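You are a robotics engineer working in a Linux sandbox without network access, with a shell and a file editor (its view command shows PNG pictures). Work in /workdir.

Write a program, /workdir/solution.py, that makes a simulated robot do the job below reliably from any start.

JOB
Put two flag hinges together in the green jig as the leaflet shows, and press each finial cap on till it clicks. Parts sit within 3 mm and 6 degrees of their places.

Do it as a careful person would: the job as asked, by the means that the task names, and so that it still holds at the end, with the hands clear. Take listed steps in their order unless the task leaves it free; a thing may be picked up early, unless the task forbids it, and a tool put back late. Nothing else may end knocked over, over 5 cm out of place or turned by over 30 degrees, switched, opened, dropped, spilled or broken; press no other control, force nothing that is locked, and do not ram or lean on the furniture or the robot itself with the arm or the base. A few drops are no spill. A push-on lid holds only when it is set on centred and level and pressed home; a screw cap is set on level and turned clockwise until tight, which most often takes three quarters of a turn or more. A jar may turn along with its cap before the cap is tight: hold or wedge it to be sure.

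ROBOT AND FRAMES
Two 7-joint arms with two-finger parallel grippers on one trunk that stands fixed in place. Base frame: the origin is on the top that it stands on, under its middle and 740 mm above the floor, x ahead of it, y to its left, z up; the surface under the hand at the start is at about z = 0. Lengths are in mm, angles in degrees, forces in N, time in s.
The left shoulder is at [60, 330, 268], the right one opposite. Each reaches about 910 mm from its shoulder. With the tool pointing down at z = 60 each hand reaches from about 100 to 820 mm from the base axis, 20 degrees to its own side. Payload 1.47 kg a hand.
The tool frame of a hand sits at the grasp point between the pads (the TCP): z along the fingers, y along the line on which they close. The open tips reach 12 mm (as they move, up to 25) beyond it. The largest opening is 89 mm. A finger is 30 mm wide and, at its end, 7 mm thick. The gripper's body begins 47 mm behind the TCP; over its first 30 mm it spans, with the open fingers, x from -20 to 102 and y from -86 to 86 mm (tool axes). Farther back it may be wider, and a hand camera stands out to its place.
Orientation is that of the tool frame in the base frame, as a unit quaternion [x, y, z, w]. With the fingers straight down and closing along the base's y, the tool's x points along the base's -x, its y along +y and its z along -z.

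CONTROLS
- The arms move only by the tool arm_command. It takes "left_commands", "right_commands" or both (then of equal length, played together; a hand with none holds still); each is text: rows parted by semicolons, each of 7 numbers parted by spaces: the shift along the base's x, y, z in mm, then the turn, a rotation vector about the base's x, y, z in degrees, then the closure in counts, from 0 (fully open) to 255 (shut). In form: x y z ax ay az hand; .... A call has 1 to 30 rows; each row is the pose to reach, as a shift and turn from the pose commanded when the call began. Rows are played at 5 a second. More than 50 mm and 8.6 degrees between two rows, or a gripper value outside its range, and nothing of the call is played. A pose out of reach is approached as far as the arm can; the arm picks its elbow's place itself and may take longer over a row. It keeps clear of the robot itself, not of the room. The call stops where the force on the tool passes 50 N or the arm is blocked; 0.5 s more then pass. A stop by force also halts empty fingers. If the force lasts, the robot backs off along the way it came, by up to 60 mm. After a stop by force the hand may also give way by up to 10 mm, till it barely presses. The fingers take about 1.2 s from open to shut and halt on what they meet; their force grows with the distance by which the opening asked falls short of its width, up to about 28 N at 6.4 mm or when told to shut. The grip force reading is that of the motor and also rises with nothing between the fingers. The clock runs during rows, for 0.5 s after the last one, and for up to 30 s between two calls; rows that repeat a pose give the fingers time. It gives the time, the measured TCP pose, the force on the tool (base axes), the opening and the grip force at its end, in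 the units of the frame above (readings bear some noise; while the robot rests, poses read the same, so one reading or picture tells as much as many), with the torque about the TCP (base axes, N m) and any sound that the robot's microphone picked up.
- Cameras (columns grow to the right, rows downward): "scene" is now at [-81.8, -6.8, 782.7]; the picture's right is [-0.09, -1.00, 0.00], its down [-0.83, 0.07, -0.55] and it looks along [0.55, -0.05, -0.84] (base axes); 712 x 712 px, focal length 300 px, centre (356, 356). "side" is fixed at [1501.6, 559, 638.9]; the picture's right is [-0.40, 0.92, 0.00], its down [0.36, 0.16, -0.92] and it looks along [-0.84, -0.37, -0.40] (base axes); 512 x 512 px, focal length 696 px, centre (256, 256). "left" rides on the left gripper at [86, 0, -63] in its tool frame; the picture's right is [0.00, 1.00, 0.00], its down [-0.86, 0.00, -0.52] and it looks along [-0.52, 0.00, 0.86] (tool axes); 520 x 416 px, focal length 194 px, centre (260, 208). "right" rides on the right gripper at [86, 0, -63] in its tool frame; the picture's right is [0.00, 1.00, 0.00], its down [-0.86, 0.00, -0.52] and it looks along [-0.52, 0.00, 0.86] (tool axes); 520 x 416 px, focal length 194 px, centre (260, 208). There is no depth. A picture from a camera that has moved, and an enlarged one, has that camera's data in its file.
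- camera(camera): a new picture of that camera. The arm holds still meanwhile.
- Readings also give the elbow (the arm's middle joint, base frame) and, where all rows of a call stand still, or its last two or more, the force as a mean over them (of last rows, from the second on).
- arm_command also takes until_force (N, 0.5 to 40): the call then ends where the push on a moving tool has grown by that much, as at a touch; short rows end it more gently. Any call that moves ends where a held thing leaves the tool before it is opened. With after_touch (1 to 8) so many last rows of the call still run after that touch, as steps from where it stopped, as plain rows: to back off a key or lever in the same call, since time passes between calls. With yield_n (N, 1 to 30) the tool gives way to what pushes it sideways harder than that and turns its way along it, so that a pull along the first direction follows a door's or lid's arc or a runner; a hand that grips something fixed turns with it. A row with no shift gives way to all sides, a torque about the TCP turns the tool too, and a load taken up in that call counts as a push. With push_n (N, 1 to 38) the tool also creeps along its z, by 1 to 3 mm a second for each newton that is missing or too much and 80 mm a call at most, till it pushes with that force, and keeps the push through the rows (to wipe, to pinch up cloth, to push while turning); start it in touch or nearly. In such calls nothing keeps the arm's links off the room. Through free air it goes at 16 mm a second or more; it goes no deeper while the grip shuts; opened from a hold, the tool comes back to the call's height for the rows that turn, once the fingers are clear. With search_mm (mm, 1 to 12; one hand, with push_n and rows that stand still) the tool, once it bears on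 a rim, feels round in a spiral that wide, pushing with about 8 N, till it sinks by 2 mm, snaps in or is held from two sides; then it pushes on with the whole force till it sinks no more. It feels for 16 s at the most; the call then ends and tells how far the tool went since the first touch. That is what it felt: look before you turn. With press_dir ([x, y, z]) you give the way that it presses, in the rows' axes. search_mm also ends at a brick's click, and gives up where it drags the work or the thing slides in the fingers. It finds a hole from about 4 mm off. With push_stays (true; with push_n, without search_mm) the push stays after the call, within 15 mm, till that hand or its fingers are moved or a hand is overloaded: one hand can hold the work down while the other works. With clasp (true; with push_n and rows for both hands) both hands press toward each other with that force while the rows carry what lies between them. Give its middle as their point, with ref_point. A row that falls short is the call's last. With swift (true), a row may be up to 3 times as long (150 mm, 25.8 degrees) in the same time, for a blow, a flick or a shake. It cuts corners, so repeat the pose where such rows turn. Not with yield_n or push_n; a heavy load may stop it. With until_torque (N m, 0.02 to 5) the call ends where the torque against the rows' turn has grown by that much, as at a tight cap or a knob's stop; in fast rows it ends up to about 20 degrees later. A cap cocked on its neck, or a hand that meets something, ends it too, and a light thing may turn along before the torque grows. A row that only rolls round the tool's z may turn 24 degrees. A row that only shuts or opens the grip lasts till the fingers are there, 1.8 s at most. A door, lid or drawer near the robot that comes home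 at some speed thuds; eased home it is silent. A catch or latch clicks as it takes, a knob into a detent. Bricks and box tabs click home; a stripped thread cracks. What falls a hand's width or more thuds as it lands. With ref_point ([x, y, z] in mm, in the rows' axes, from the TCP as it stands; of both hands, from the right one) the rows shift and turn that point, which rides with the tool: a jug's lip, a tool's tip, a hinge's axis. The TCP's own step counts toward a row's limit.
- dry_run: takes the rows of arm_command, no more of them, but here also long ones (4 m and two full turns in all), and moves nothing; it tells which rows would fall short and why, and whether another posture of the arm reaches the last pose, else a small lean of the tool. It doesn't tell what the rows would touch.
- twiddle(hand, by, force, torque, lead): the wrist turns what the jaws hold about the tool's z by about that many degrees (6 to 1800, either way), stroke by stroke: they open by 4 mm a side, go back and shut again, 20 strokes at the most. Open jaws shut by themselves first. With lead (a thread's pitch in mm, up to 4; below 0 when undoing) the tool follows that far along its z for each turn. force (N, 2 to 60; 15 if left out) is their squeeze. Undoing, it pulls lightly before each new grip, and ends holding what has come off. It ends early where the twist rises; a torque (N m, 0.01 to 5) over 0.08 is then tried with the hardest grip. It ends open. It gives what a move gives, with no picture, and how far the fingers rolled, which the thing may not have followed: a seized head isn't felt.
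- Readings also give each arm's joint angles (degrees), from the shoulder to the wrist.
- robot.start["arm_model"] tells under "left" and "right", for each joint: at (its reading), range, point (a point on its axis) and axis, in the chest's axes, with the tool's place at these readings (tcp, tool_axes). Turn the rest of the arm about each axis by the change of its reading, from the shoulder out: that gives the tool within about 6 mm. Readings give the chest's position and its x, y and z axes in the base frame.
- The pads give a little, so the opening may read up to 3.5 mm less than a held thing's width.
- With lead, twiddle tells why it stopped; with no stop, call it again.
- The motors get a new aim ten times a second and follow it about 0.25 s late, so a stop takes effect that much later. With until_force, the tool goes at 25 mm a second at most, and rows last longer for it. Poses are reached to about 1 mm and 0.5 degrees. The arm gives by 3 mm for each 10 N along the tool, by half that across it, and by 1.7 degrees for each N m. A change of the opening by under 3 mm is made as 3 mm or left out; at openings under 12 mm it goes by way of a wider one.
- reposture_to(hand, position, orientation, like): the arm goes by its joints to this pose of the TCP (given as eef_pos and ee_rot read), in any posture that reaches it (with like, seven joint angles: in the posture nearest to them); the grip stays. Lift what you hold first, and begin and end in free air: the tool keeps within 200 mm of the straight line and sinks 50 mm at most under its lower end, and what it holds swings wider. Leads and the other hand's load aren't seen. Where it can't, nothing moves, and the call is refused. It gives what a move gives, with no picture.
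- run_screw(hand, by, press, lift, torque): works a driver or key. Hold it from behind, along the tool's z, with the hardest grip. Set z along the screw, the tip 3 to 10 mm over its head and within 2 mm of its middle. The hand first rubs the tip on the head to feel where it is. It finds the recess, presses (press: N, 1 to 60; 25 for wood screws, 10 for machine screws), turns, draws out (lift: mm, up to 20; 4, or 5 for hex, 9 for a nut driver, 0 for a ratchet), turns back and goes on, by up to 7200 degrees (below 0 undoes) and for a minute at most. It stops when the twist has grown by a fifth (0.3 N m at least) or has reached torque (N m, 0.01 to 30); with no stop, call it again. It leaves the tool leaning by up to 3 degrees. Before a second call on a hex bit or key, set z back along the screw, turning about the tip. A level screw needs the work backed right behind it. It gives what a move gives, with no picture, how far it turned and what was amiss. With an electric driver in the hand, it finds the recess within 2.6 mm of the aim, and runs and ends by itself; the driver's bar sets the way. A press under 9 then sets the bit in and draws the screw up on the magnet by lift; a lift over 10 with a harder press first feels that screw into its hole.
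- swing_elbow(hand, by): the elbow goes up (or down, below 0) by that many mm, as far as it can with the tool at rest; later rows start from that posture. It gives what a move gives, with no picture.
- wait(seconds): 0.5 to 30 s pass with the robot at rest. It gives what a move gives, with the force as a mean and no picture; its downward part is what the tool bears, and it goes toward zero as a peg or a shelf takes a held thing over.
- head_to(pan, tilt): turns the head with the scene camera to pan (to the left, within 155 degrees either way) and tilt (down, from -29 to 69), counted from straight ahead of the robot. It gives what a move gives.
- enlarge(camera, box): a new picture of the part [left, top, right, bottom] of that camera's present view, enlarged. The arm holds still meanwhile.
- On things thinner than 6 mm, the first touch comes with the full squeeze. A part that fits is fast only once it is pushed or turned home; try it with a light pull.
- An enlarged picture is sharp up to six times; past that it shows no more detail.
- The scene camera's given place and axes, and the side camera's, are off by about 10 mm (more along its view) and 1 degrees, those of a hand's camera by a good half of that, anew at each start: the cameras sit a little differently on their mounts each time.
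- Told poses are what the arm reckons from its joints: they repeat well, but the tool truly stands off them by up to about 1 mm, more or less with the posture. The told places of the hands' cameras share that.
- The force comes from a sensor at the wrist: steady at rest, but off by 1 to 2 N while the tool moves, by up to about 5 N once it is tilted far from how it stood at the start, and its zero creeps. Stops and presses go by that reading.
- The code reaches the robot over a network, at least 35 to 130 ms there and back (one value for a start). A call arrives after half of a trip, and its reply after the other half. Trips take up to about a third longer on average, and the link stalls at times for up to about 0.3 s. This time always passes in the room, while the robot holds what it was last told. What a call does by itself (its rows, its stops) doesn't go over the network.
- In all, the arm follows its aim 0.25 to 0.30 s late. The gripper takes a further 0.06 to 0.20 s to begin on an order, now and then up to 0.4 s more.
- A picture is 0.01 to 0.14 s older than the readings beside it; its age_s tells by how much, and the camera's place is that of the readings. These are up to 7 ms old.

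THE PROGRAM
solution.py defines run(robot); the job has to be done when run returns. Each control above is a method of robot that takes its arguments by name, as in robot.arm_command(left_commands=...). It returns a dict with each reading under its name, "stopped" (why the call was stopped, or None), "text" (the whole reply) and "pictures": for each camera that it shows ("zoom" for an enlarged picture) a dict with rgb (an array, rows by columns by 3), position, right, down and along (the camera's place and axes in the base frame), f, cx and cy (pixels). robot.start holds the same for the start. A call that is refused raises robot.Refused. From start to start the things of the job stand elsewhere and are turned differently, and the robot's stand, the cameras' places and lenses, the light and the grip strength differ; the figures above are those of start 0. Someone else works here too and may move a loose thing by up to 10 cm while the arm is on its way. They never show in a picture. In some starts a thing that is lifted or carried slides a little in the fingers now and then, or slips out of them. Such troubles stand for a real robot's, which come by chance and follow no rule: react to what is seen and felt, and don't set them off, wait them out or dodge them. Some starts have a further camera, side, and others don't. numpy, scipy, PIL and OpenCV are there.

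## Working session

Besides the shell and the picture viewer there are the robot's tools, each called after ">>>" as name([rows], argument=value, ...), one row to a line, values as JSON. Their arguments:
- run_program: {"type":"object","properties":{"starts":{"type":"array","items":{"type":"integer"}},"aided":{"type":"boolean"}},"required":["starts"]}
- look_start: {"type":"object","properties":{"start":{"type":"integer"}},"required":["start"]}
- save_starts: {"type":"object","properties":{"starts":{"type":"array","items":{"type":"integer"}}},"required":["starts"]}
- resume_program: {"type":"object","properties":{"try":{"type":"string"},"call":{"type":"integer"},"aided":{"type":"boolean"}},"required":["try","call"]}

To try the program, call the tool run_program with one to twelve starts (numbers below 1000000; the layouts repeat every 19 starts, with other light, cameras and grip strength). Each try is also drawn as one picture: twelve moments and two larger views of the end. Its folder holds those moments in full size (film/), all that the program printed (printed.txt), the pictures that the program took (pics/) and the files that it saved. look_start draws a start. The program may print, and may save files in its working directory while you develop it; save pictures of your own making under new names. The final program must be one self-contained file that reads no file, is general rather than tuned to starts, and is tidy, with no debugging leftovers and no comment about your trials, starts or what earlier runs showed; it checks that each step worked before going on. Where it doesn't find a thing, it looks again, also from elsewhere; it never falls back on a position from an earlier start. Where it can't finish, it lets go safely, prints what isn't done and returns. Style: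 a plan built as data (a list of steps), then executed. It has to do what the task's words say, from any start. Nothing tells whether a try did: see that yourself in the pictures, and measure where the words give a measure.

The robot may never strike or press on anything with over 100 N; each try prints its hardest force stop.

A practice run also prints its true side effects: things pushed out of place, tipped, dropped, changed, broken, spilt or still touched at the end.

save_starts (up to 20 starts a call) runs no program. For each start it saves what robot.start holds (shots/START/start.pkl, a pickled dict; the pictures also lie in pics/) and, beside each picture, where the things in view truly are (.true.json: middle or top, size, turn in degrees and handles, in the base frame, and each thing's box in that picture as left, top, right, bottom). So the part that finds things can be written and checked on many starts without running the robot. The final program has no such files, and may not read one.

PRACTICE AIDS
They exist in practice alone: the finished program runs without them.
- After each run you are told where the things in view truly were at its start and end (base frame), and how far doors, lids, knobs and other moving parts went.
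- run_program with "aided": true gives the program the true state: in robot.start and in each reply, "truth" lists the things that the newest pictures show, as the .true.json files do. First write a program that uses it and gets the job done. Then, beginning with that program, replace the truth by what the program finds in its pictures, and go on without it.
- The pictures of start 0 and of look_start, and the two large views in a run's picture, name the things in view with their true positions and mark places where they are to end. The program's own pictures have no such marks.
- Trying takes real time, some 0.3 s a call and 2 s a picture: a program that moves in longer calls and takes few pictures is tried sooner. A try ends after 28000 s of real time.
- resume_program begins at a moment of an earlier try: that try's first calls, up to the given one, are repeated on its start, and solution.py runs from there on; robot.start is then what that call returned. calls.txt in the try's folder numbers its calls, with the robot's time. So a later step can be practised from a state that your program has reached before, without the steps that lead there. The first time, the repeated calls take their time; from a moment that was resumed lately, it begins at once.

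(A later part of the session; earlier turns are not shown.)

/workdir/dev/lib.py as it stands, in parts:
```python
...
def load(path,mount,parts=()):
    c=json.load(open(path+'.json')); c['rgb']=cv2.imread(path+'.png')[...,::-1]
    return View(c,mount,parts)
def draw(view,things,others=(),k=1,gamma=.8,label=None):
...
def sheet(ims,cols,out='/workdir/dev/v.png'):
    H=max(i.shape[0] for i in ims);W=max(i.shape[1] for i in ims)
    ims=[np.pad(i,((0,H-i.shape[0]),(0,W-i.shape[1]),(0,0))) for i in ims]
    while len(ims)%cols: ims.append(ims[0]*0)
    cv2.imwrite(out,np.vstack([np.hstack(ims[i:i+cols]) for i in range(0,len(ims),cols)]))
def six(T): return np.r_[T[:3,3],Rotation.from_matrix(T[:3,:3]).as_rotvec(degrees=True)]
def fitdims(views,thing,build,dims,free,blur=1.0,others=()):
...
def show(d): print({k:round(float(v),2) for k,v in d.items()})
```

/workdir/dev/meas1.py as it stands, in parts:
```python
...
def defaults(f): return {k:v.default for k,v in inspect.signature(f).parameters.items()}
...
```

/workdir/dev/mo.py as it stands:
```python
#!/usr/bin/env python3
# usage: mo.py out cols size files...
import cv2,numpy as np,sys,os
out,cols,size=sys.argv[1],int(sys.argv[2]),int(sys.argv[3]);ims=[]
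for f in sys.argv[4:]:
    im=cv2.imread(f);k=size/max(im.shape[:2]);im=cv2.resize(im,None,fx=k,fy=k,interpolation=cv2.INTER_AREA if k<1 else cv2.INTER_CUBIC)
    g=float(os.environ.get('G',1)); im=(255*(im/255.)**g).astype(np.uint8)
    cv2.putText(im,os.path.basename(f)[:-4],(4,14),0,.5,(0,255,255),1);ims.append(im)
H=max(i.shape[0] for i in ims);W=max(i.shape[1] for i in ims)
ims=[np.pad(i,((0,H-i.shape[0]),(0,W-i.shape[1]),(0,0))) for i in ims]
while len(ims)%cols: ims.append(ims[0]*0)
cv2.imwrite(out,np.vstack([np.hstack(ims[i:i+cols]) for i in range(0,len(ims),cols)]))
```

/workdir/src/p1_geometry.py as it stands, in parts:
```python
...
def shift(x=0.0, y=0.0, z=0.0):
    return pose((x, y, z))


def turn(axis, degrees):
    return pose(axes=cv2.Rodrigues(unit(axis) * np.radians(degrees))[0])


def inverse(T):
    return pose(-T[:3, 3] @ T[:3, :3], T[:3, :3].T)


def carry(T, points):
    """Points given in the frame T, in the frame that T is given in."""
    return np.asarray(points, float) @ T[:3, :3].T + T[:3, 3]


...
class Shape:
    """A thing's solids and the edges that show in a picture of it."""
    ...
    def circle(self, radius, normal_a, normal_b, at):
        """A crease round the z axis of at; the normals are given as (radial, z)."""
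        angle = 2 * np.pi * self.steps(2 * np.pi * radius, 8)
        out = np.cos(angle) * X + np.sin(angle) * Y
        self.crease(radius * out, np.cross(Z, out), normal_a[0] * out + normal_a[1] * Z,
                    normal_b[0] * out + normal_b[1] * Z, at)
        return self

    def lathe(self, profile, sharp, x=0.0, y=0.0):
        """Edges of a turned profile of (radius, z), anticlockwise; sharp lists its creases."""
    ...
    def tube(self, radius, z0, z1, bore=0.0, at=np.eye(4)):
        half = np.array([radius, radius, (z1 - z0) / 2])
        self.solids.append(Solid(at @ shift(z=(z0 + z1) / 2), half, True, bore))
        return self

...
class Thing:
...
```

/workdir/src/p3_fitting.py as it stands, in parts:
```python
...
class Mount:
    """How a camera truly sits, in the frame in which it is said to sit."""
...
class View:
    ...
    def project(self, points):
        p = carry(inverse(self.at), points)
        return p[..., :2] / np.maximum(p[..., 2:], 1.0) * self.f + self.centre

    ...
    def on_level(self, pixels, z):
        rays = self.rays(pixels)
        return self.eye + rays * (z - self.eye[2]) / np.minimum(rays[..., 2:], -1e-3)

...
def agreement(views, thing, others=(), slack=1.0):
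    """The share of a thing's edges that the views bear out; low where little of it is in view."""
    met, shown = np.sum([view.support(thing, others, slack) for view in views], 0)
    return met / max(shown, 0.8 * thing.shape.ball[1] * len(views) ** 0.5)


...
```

View /workdir/dev/v.png

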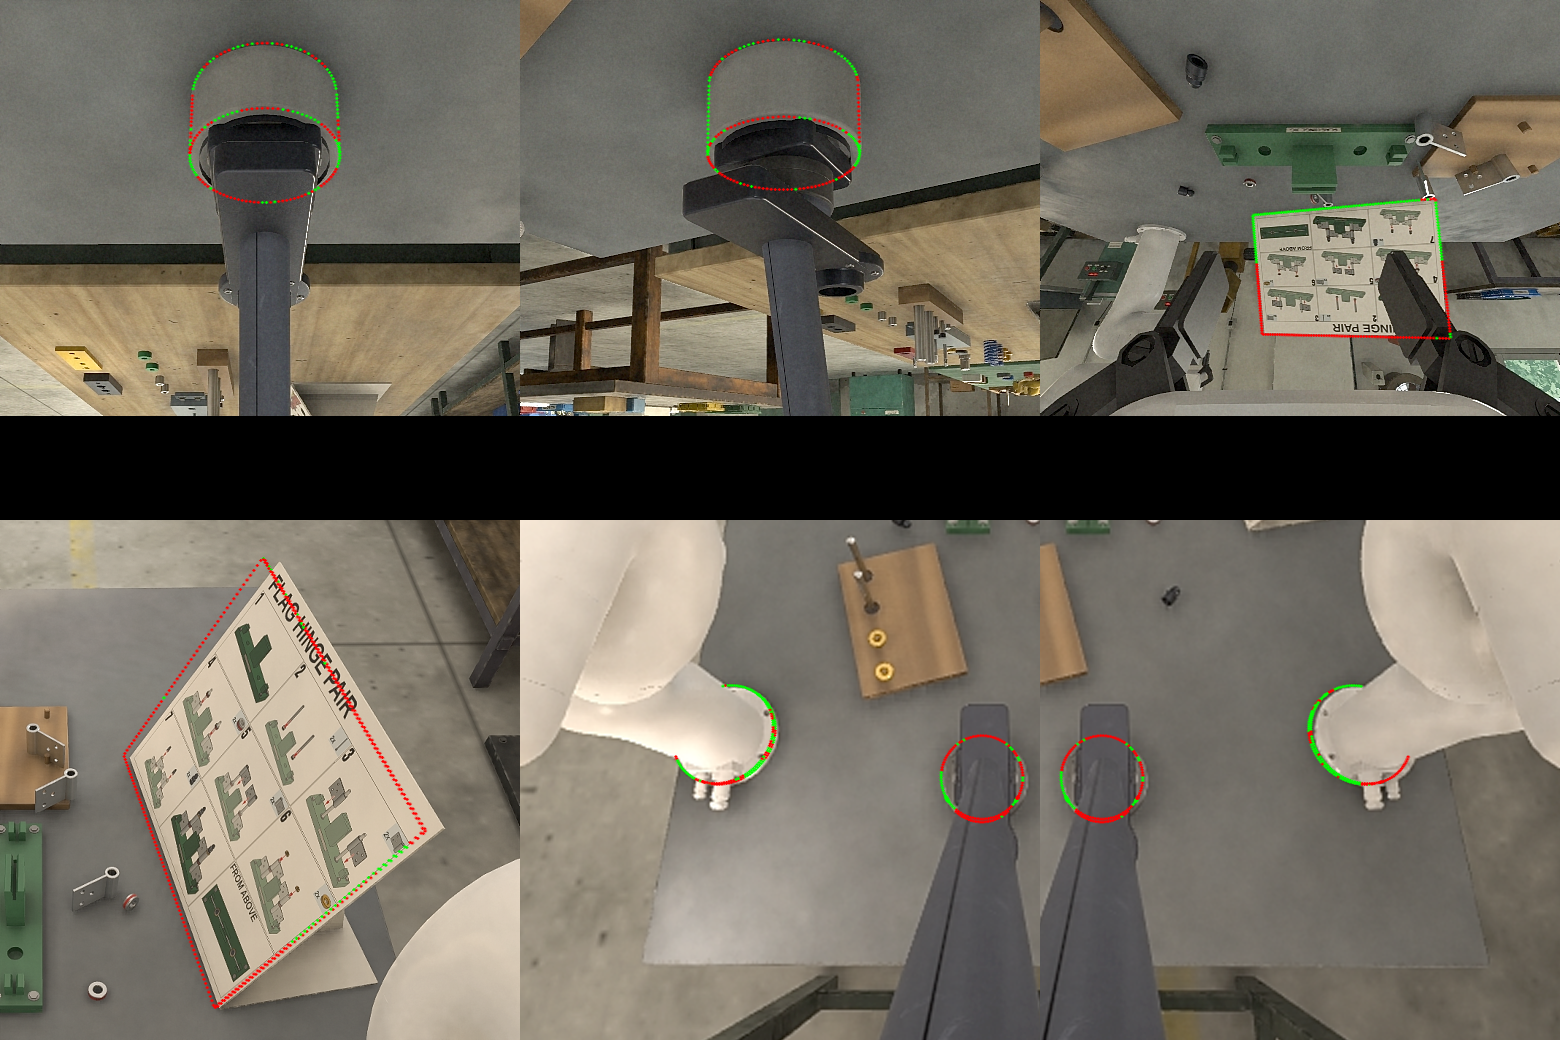

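```bash
cd /workdir && mkdir -p data && for s in $(seq 19 37); do ln -sfn ../runs/$(ls runs | grep "00[67]_start$s$") data/$s; done; f(){ for s in "$@"; do ls data/$s/pics/*_scene.png | tail -1; done; }; dev/mo.py dev/v.png 3 660 $(f 19 20 21 29 32 37)
```

```text
(no output)
```

View /workdir/dev/v.png

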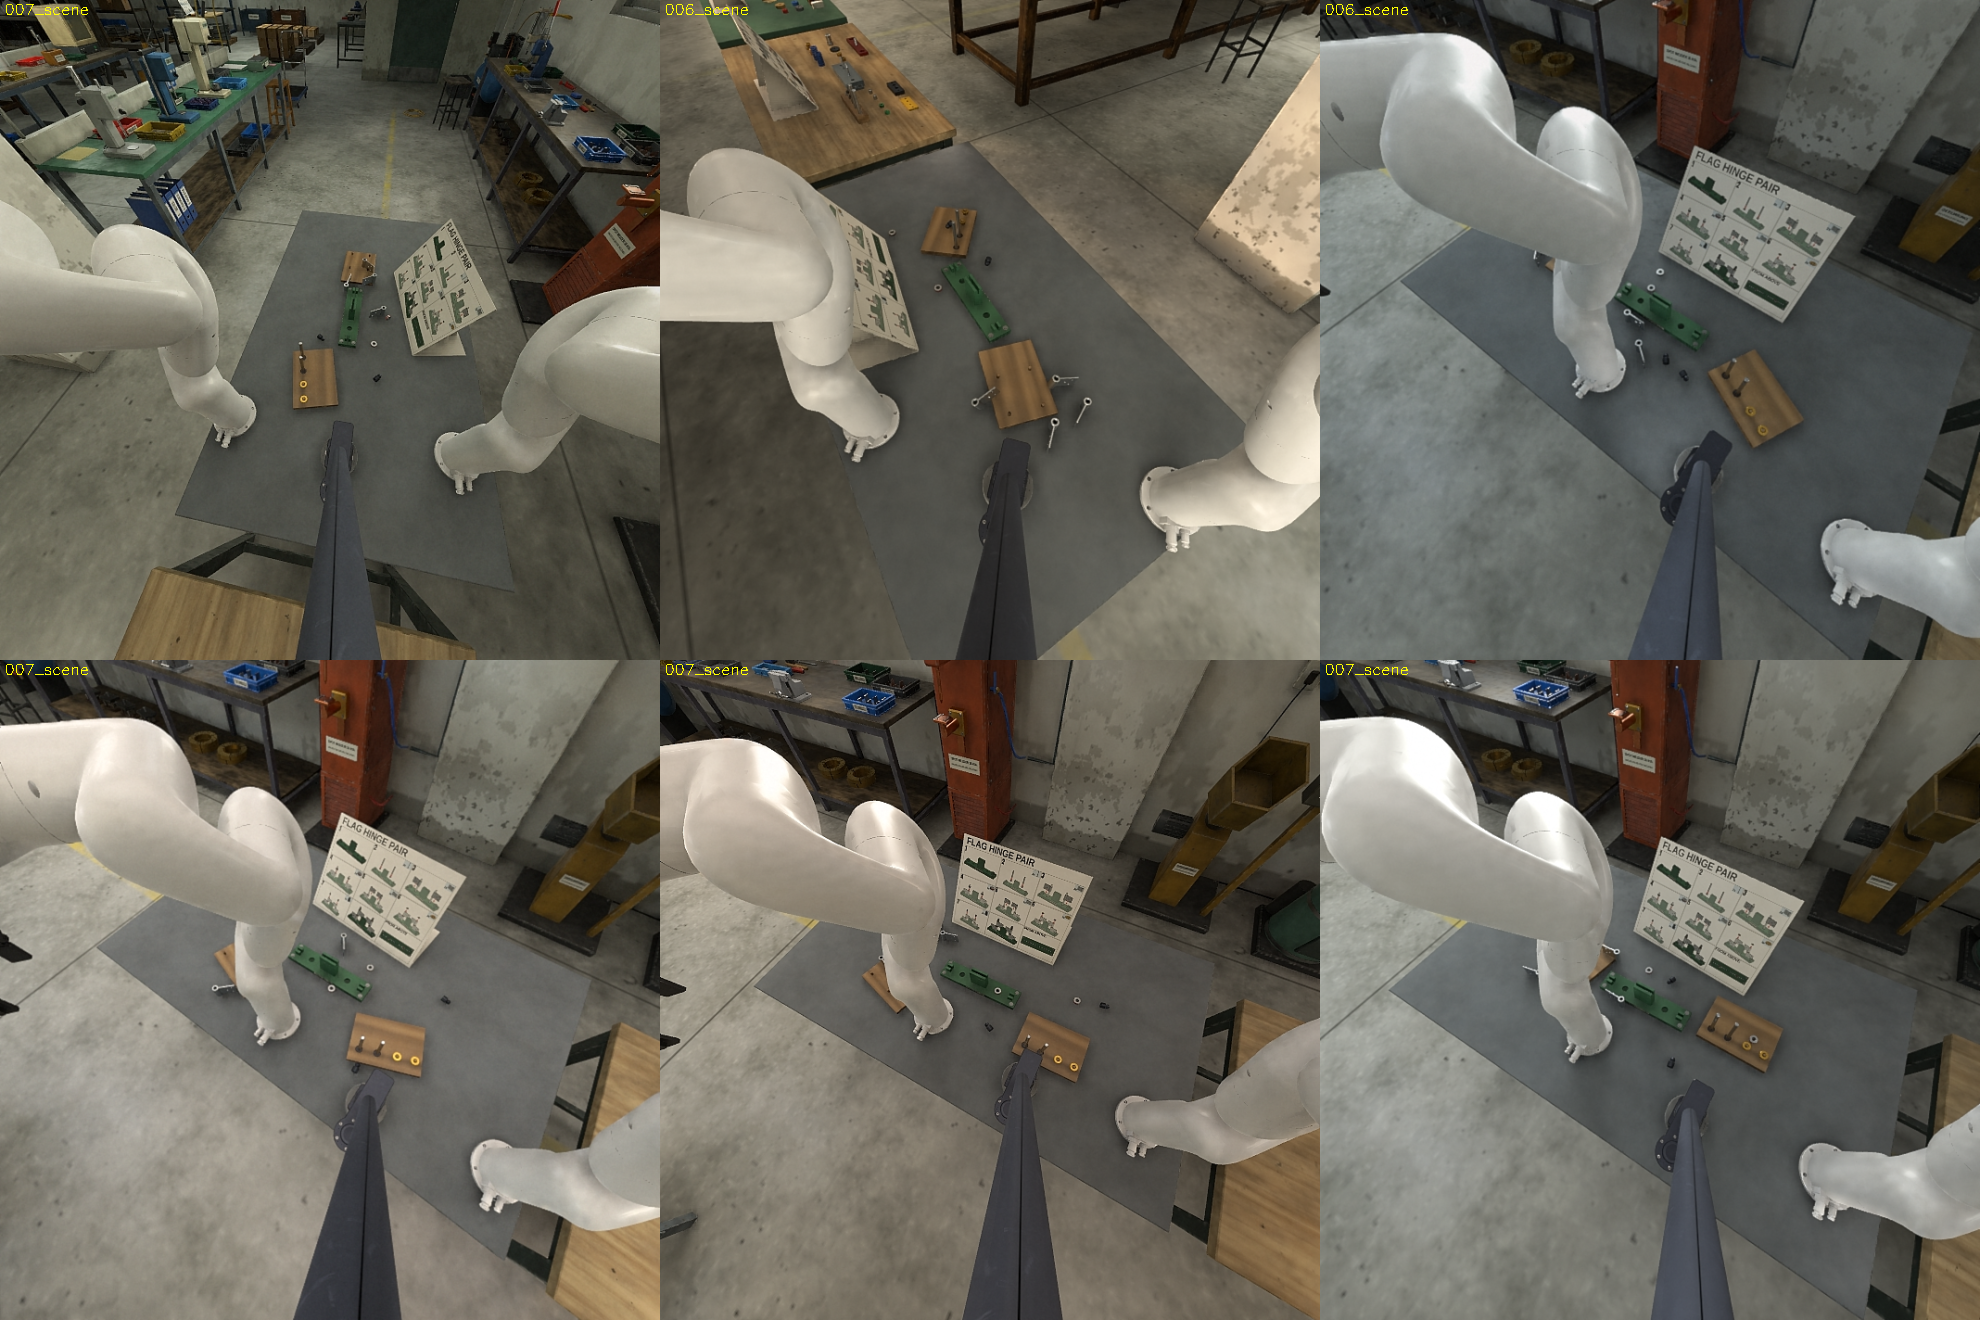

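```bash
cd /workdir
python3 - <<'E'
exec(open('/workdir/dev/lib.py').read())
st=pickle.load(open('shots/0/start.pkl','rb'))
for h in('left','right'): print(h,st['arm_model'][h]['range'])
log,truth=pickle.load(open('data/20/log.pkl','rb'))
for t in truth:
    if 'board' in t['name'] or 'leaflet' in t['name']: print(t)
def tiles(s,m): 
    return [v for v in (load(f[:-5],m) for f in sorted(glob.glob(f'data/{s}/pics/*_zoom.json'))) if v.size[0]==712]
def best(V,p): return min(V,key=lambda v:np.abs(v.project(np.array(p,float))-356).max())
ims=[]
for s,n in((20,'leaf board'),(36,'leaf board'),(21,'pin board'),(37,'pin board'),(29,'leaflet'),(19,'leaflet')):
    log,truth=pickle.load(open(f'data/{s}/log.pkl','rb'));t=[t for t in truth if n in t['name']][0]
    ims.append(draw(best(tiles(s,Mount()),t['centre']),[],k=.85,label=str(s)))
sheet(ims,3)
E
```

```text
left [[-175.0, 175.0], [-116.0, 118.0], [-175.0, 175.0], [-3.0, 181.0], [-175.0, 175.0], [-95.0, 178.0], [-175.0, 175.0]]
right [[-175.0, 175.0], [-116.0, 118.0], [-175.0, 175.0], [-3.0, 181.0], [-175.0, 175.0], [-95.0, 178.0], [-175.0, 175.0]]Traceback (most recent call last):
  File "<stdin>", line 12, in <module>
IndexError: list index out of range
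```

View /workdir/dev/v.png

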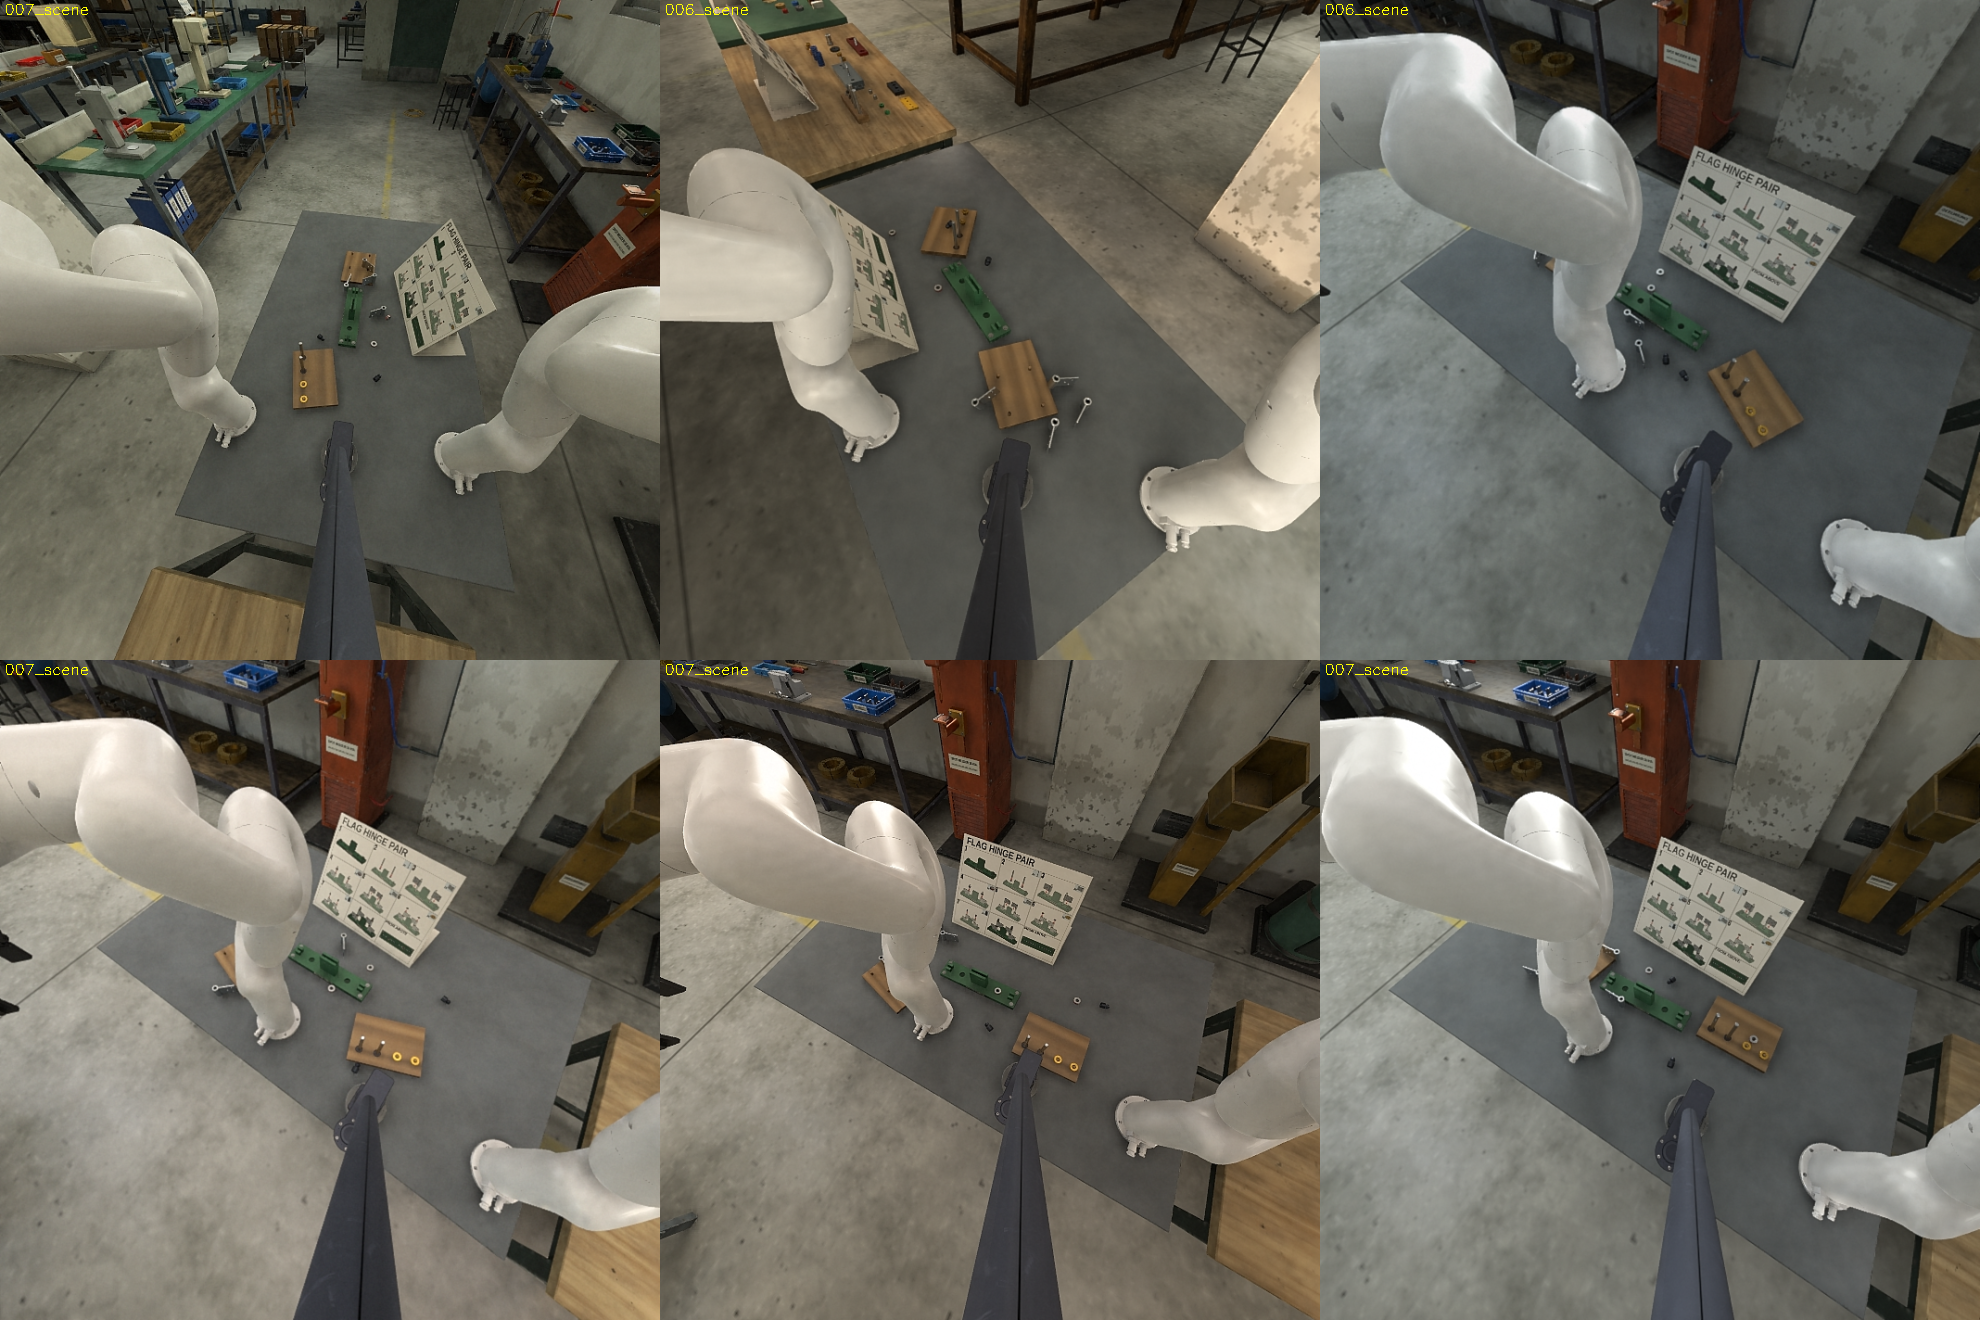

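```bash
cd /workdir && cat dev/tab.py; cat >> dev/lib.py <<'E'
def truth_of(s):
    out={}
    for f in glob.glob(f'/workdir/shots/{s%19}/pics/*.true.json')+glob.glob(f'/workdir/shots/{s%19+19}/pics/*.true.json'):
        j=json.load(open(f))
        for t in (j if isinstance(j,list) else j['things']): out[(t['name'],*np.round(np.array(t['centre'])/3))]=t
    return list(out.values())
E
python3 - <<'E'
exec(open('/workdir/dev/lib.py').read())
print([len(truth_of(s)) for s in range(19)])
for t in truth_of(1):
    if 'board' in t['name'] or 'leaflet' in t['name']: print(t)
def tiles(s,m): 
    return [v for v in (load(f[:-5],m) for f in sorted(glob.glob(f'data/{s}/pics/*_zoom.json'))) if v.size[0]==712]
def best(V,p): return min(V,key=lambda v:np.abs(v.project(np.array(p,float))-356).max())
ims=[]
for s,n in((20,'leaf board'),(36,'leaf board'),(21,'pin board'),(37,'pin board'),(29,'leaflet'),(19,'leaflet')):
    t=[t for t in truth_of(s) if n in t['name']][0]
    ims.append(draw(best(tiles(s,Mount()),t['centre']),[],k=.7,label=str(s)))
sheet(ims,3)
E
```

```text
import json,glob,pickle,sys
import numpy as np
for s in range(19):
    th={}
    for f in glob.glob(f'shots/{s}/pics/*.true.json'):
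        for t in json.load(open(f))['things']:
            th[(t['name'],tuple(t['centre']))]=t
    d=pickle.load(open(f'shots/{s}/start.pkl','rb'))
    print('--- start',s, list(d['pictures']), d['left_eef_pos'],d['right_eef_pos'],d['head pan, tilt'],d['chest position'], d['pictures']['scene']['position'],d['pictures']['scene']['f'],d['pictures']['left']['f'])
    for k in sorted(th):
        t=th[k]; print('  ',t['name'].ljust(26),t['centre'],t['size'],t['yaw'],t['tilt'],t['foot_top_z'],{a:b for a,b in t.items() if a not in('name','centre','size','yaw','tilt','foot_top_z','box')} or '')
[14, 14, 16, 16, 15, 15, 15, 15, 14, 15, 15, 15, 16, 15, 15, 15, 15, 16, 15]
{'name': 'flag hinge pair leaflet', 'centre': [349.0, 420.0, 133.0], 'size': [420.0, 193.0, 265.0], 'yaw': 46.0, 'tilt': 0, 'foot_top_z': [0.0, 265.0], 'box': [109, 0, 464, 284]}
{'name': 'wooden leaf board', 'centre': [233.0, 30.0, 13.0], 'size': [200.0, 140.0, 26.0], 'yaw': 29.0, 'tilt': 0, 'foot_top_z': [0.0, 26.0], 'box': [0, 0, 112, 132]}
```

View /workdir/dev/v.png

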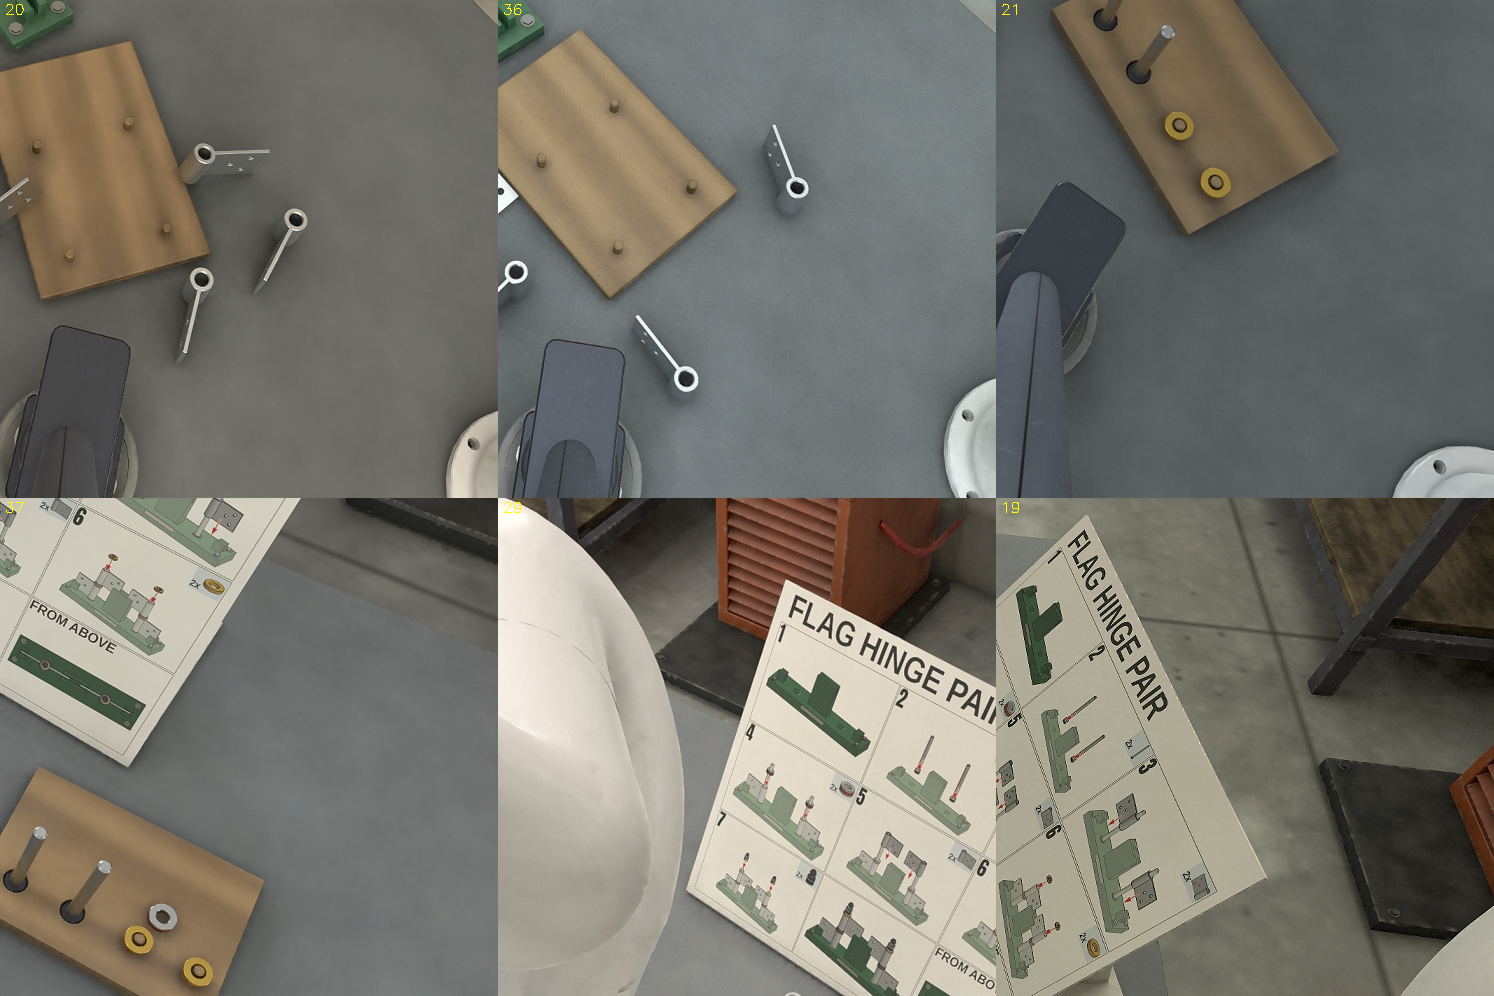

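```bash
cd /workdir && cat > dev/meas5.py <<'E'
exec(open('/workdir/dev/meas1.py').read().split("if __name__")[0])
def tiles(s,m): 
    return [v for v in (load(f[:-5],m) for f in sorted(glob.glob(f'data/{s}/pics/*_zoom.json'))) if v.size[0]==712]
def best(V,p): return min(V,key=lambda v:np.abs(v.project(np.array(p,float))-356).max())
def lb(h=12.01,x1=-72,x2=22,y1=-42,y2=42,r=4.01):
    s=Shape(2).box((-100,-70,0),(100,70,h))
    for x in(x1,x2):
        for y in(y1,y2): s.tube(r,h,26,at=shift(x,y)).lathe([(0,h),(r,h),(r,26),(0,26)],[1,2],x,y)
    return s
def pb(h=16.01,x1=-72,x2=-22,x3=30,x4=78,y=-35,R=9.61,r=4.51):
    s=Shape(2).box((-100,-70,0),(100,70,h))
    for x in(x1,x2): s.circle(R,(0,1),(-1,0),shift(x,y,h))
    for x in(x3,x4): s.circle(r,(0,1),(1,0),shift(x,y,33))
    return s
def leaflet(w=210.1,h=297.1,y0=-96.5,a=62,z=1.5):
    return Shape(6).box((-w,0,0),(w,3,h),shift(0,y0,z)@turn(X,a-90))
def flange(R=63,H=8): return Shape(3).tube(R,0,H).tube(46,0,270).lathe([(0,0),(R,0),(R,H),(0,H)],[1,2])
ims=[]
for s in (36,19,30,25,27):
    m=Mount();V=tiles(s,m);T={}
    for n,b in(('leaf board',lb),('pin board',pb),('leaflet',leaflet)):
        t=[t for t in truth_of(s) if n in t['name'] and ('flag' in t['name'] or 'wooden' in t['name'])]
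        if t: t=t[0];T[n]=(Thing(n,b(),shift(*t['centre'][:2])@turn(Z,t['yaw'])),b,defaults(b))
    if s==36:
        v=best(V,T['leaf board'][0].middle); print(carry(inverse(T['leaf board'][0].at),v.on_level((np.array([(615,103),(541,159),(692,186),(618,246)])-[498,0])/.7,26)),carry(inverse(T['leaf board'][0].at),v.on_level((np.array([(581,31),(736,190),(610,297)])-[498,0])/.7,12)))
    fr={t:(.4,.4,1e-3,1e-3,1e-3,.3) for t,_,_ in T.values()}|{Thing('f',flange(),shift(60,y)):FIXED for y in(330,-330)}
    fit(V,{t:FIXED for t in fr},mounts={m:(10,10,20,1,1,1)},blurs=(25,20,15,12,10,8,6,4,3))
    for bl in (4,4,3,3,2,2,1.5,1.5,1,1,1):
        for n,(t,b,d) in T.items(): fitdims(V,t,b,d,[k for k in d if k not in('y0','z')],bl)
        fit(V,fr,mounts={m:(10,10,20,1,1,1)},blurs=(bl,))
    print(s,six(m.error))
    for n,(t,b,d) in T.items(): print(n,round(agreement(V,t),2),end=' ');show(d)
E
python3 dev/meas5.py
```

```text
[[ 35.26 -45.68  26.  ]
 [ 34.95  37.17  26.  ]
 [-62.7  -43.91  26.  ]
 [-62.51  37.36  26.  ]] [[115.8  -76.21  12.  ]
 [-85.61 -75.4   12.  ]
 [-86.8   66.08  12.  ]]
36 [ 3.85  2.32 10.19 -0.85  0.17 -0.15]
leaf board 0.92 {'h': 11.46, 'x1': -75.12, 'x2': 20.44, 'y1': -40.59, 'y2': 40.0, 'r': 3.94}
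pin board 0.9 {'h': 15.5, 'x1': -71.83, 'x2': -21.9, 'x3': 31.0, 'x4': 78.88, 'y': -35.05, 'R': 9.89, 'r': 5.58}
leaflet 0.12 {'w': 215.85, 'h': 301.3, 'y0': -96.5, 'a': 62.66, 'z': 1.5}
19 [-1.63  2.38  3.79 -0.16  0.07 -0.44]
pin board 0.76 {'h': 12.78, 'x1': -71.85, 'x2': -22.45, 'x3': 30.73, 'x4': 78.19, 'y': -35.33, 'R': 10.02, 'r': 4.41}
leaflet 0.59 {'w': 206.81, 'h': 297.07, 'y0': -96.5, 'a': 61.13, 'z': 1.5}
30 [  6.92   5.65 -22.18   0.5    0.38  -0.03]
leaf board 0.52 {'h': 12.11, 'x1': -74.83, 'x2': 19.67, 'y1': -39.16, 'y2': 40.59, 'r': 3.86}
pin board 0.6 {'h': 15.32, 'x1': -72.1, 'x2': -22.1, 'x3': 25.79, 'x4': 77.03, 'y': -38.94, 'R': 9.99, 'r': 5.22}
leaflet 0.48 {'w': 209.02, 'h': 299.26, 'y0': -96.5, 'a': 61.74, 'z': 1.5}
25 [ 3.52  5.69 -7.37  0.09  0.18  0.47]
leaf board 0.56 {'h': 10.22, 'x1': -72.29, 'x2': 22.55, 'y1': -40.32, 'y2': 40.27, 'r': 5.68}
pin board 0.9 {'h': 15.57, 'x1': -72.21, 'x2': -22.37, 'x3': 25.44, 'x4': 79.32, 'y': -34.75, 'R': 10.02, 'r': 6.28}
leaflet 0.48 {'w': 207.18, 'h': 295.24, 'y0': -96.5, 'a': 60.79, 'z': 1.5}
27 [  2.71  25.78 -18.25   1.65  -1.42   0.48]
pin board 0.66 {'h': 21.61, 'x1': -71.51, 'x2': -20.64, 'x3': 30.11, 'x4': 79.19, 'y': -35.09, 'R': 10.12, 'r': 4.58}
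leaflet 0.53 {'w': 211.42, 'h': 291.34, 'y0': -96.5, 'a': 61.83, 'z': 1.5}
```

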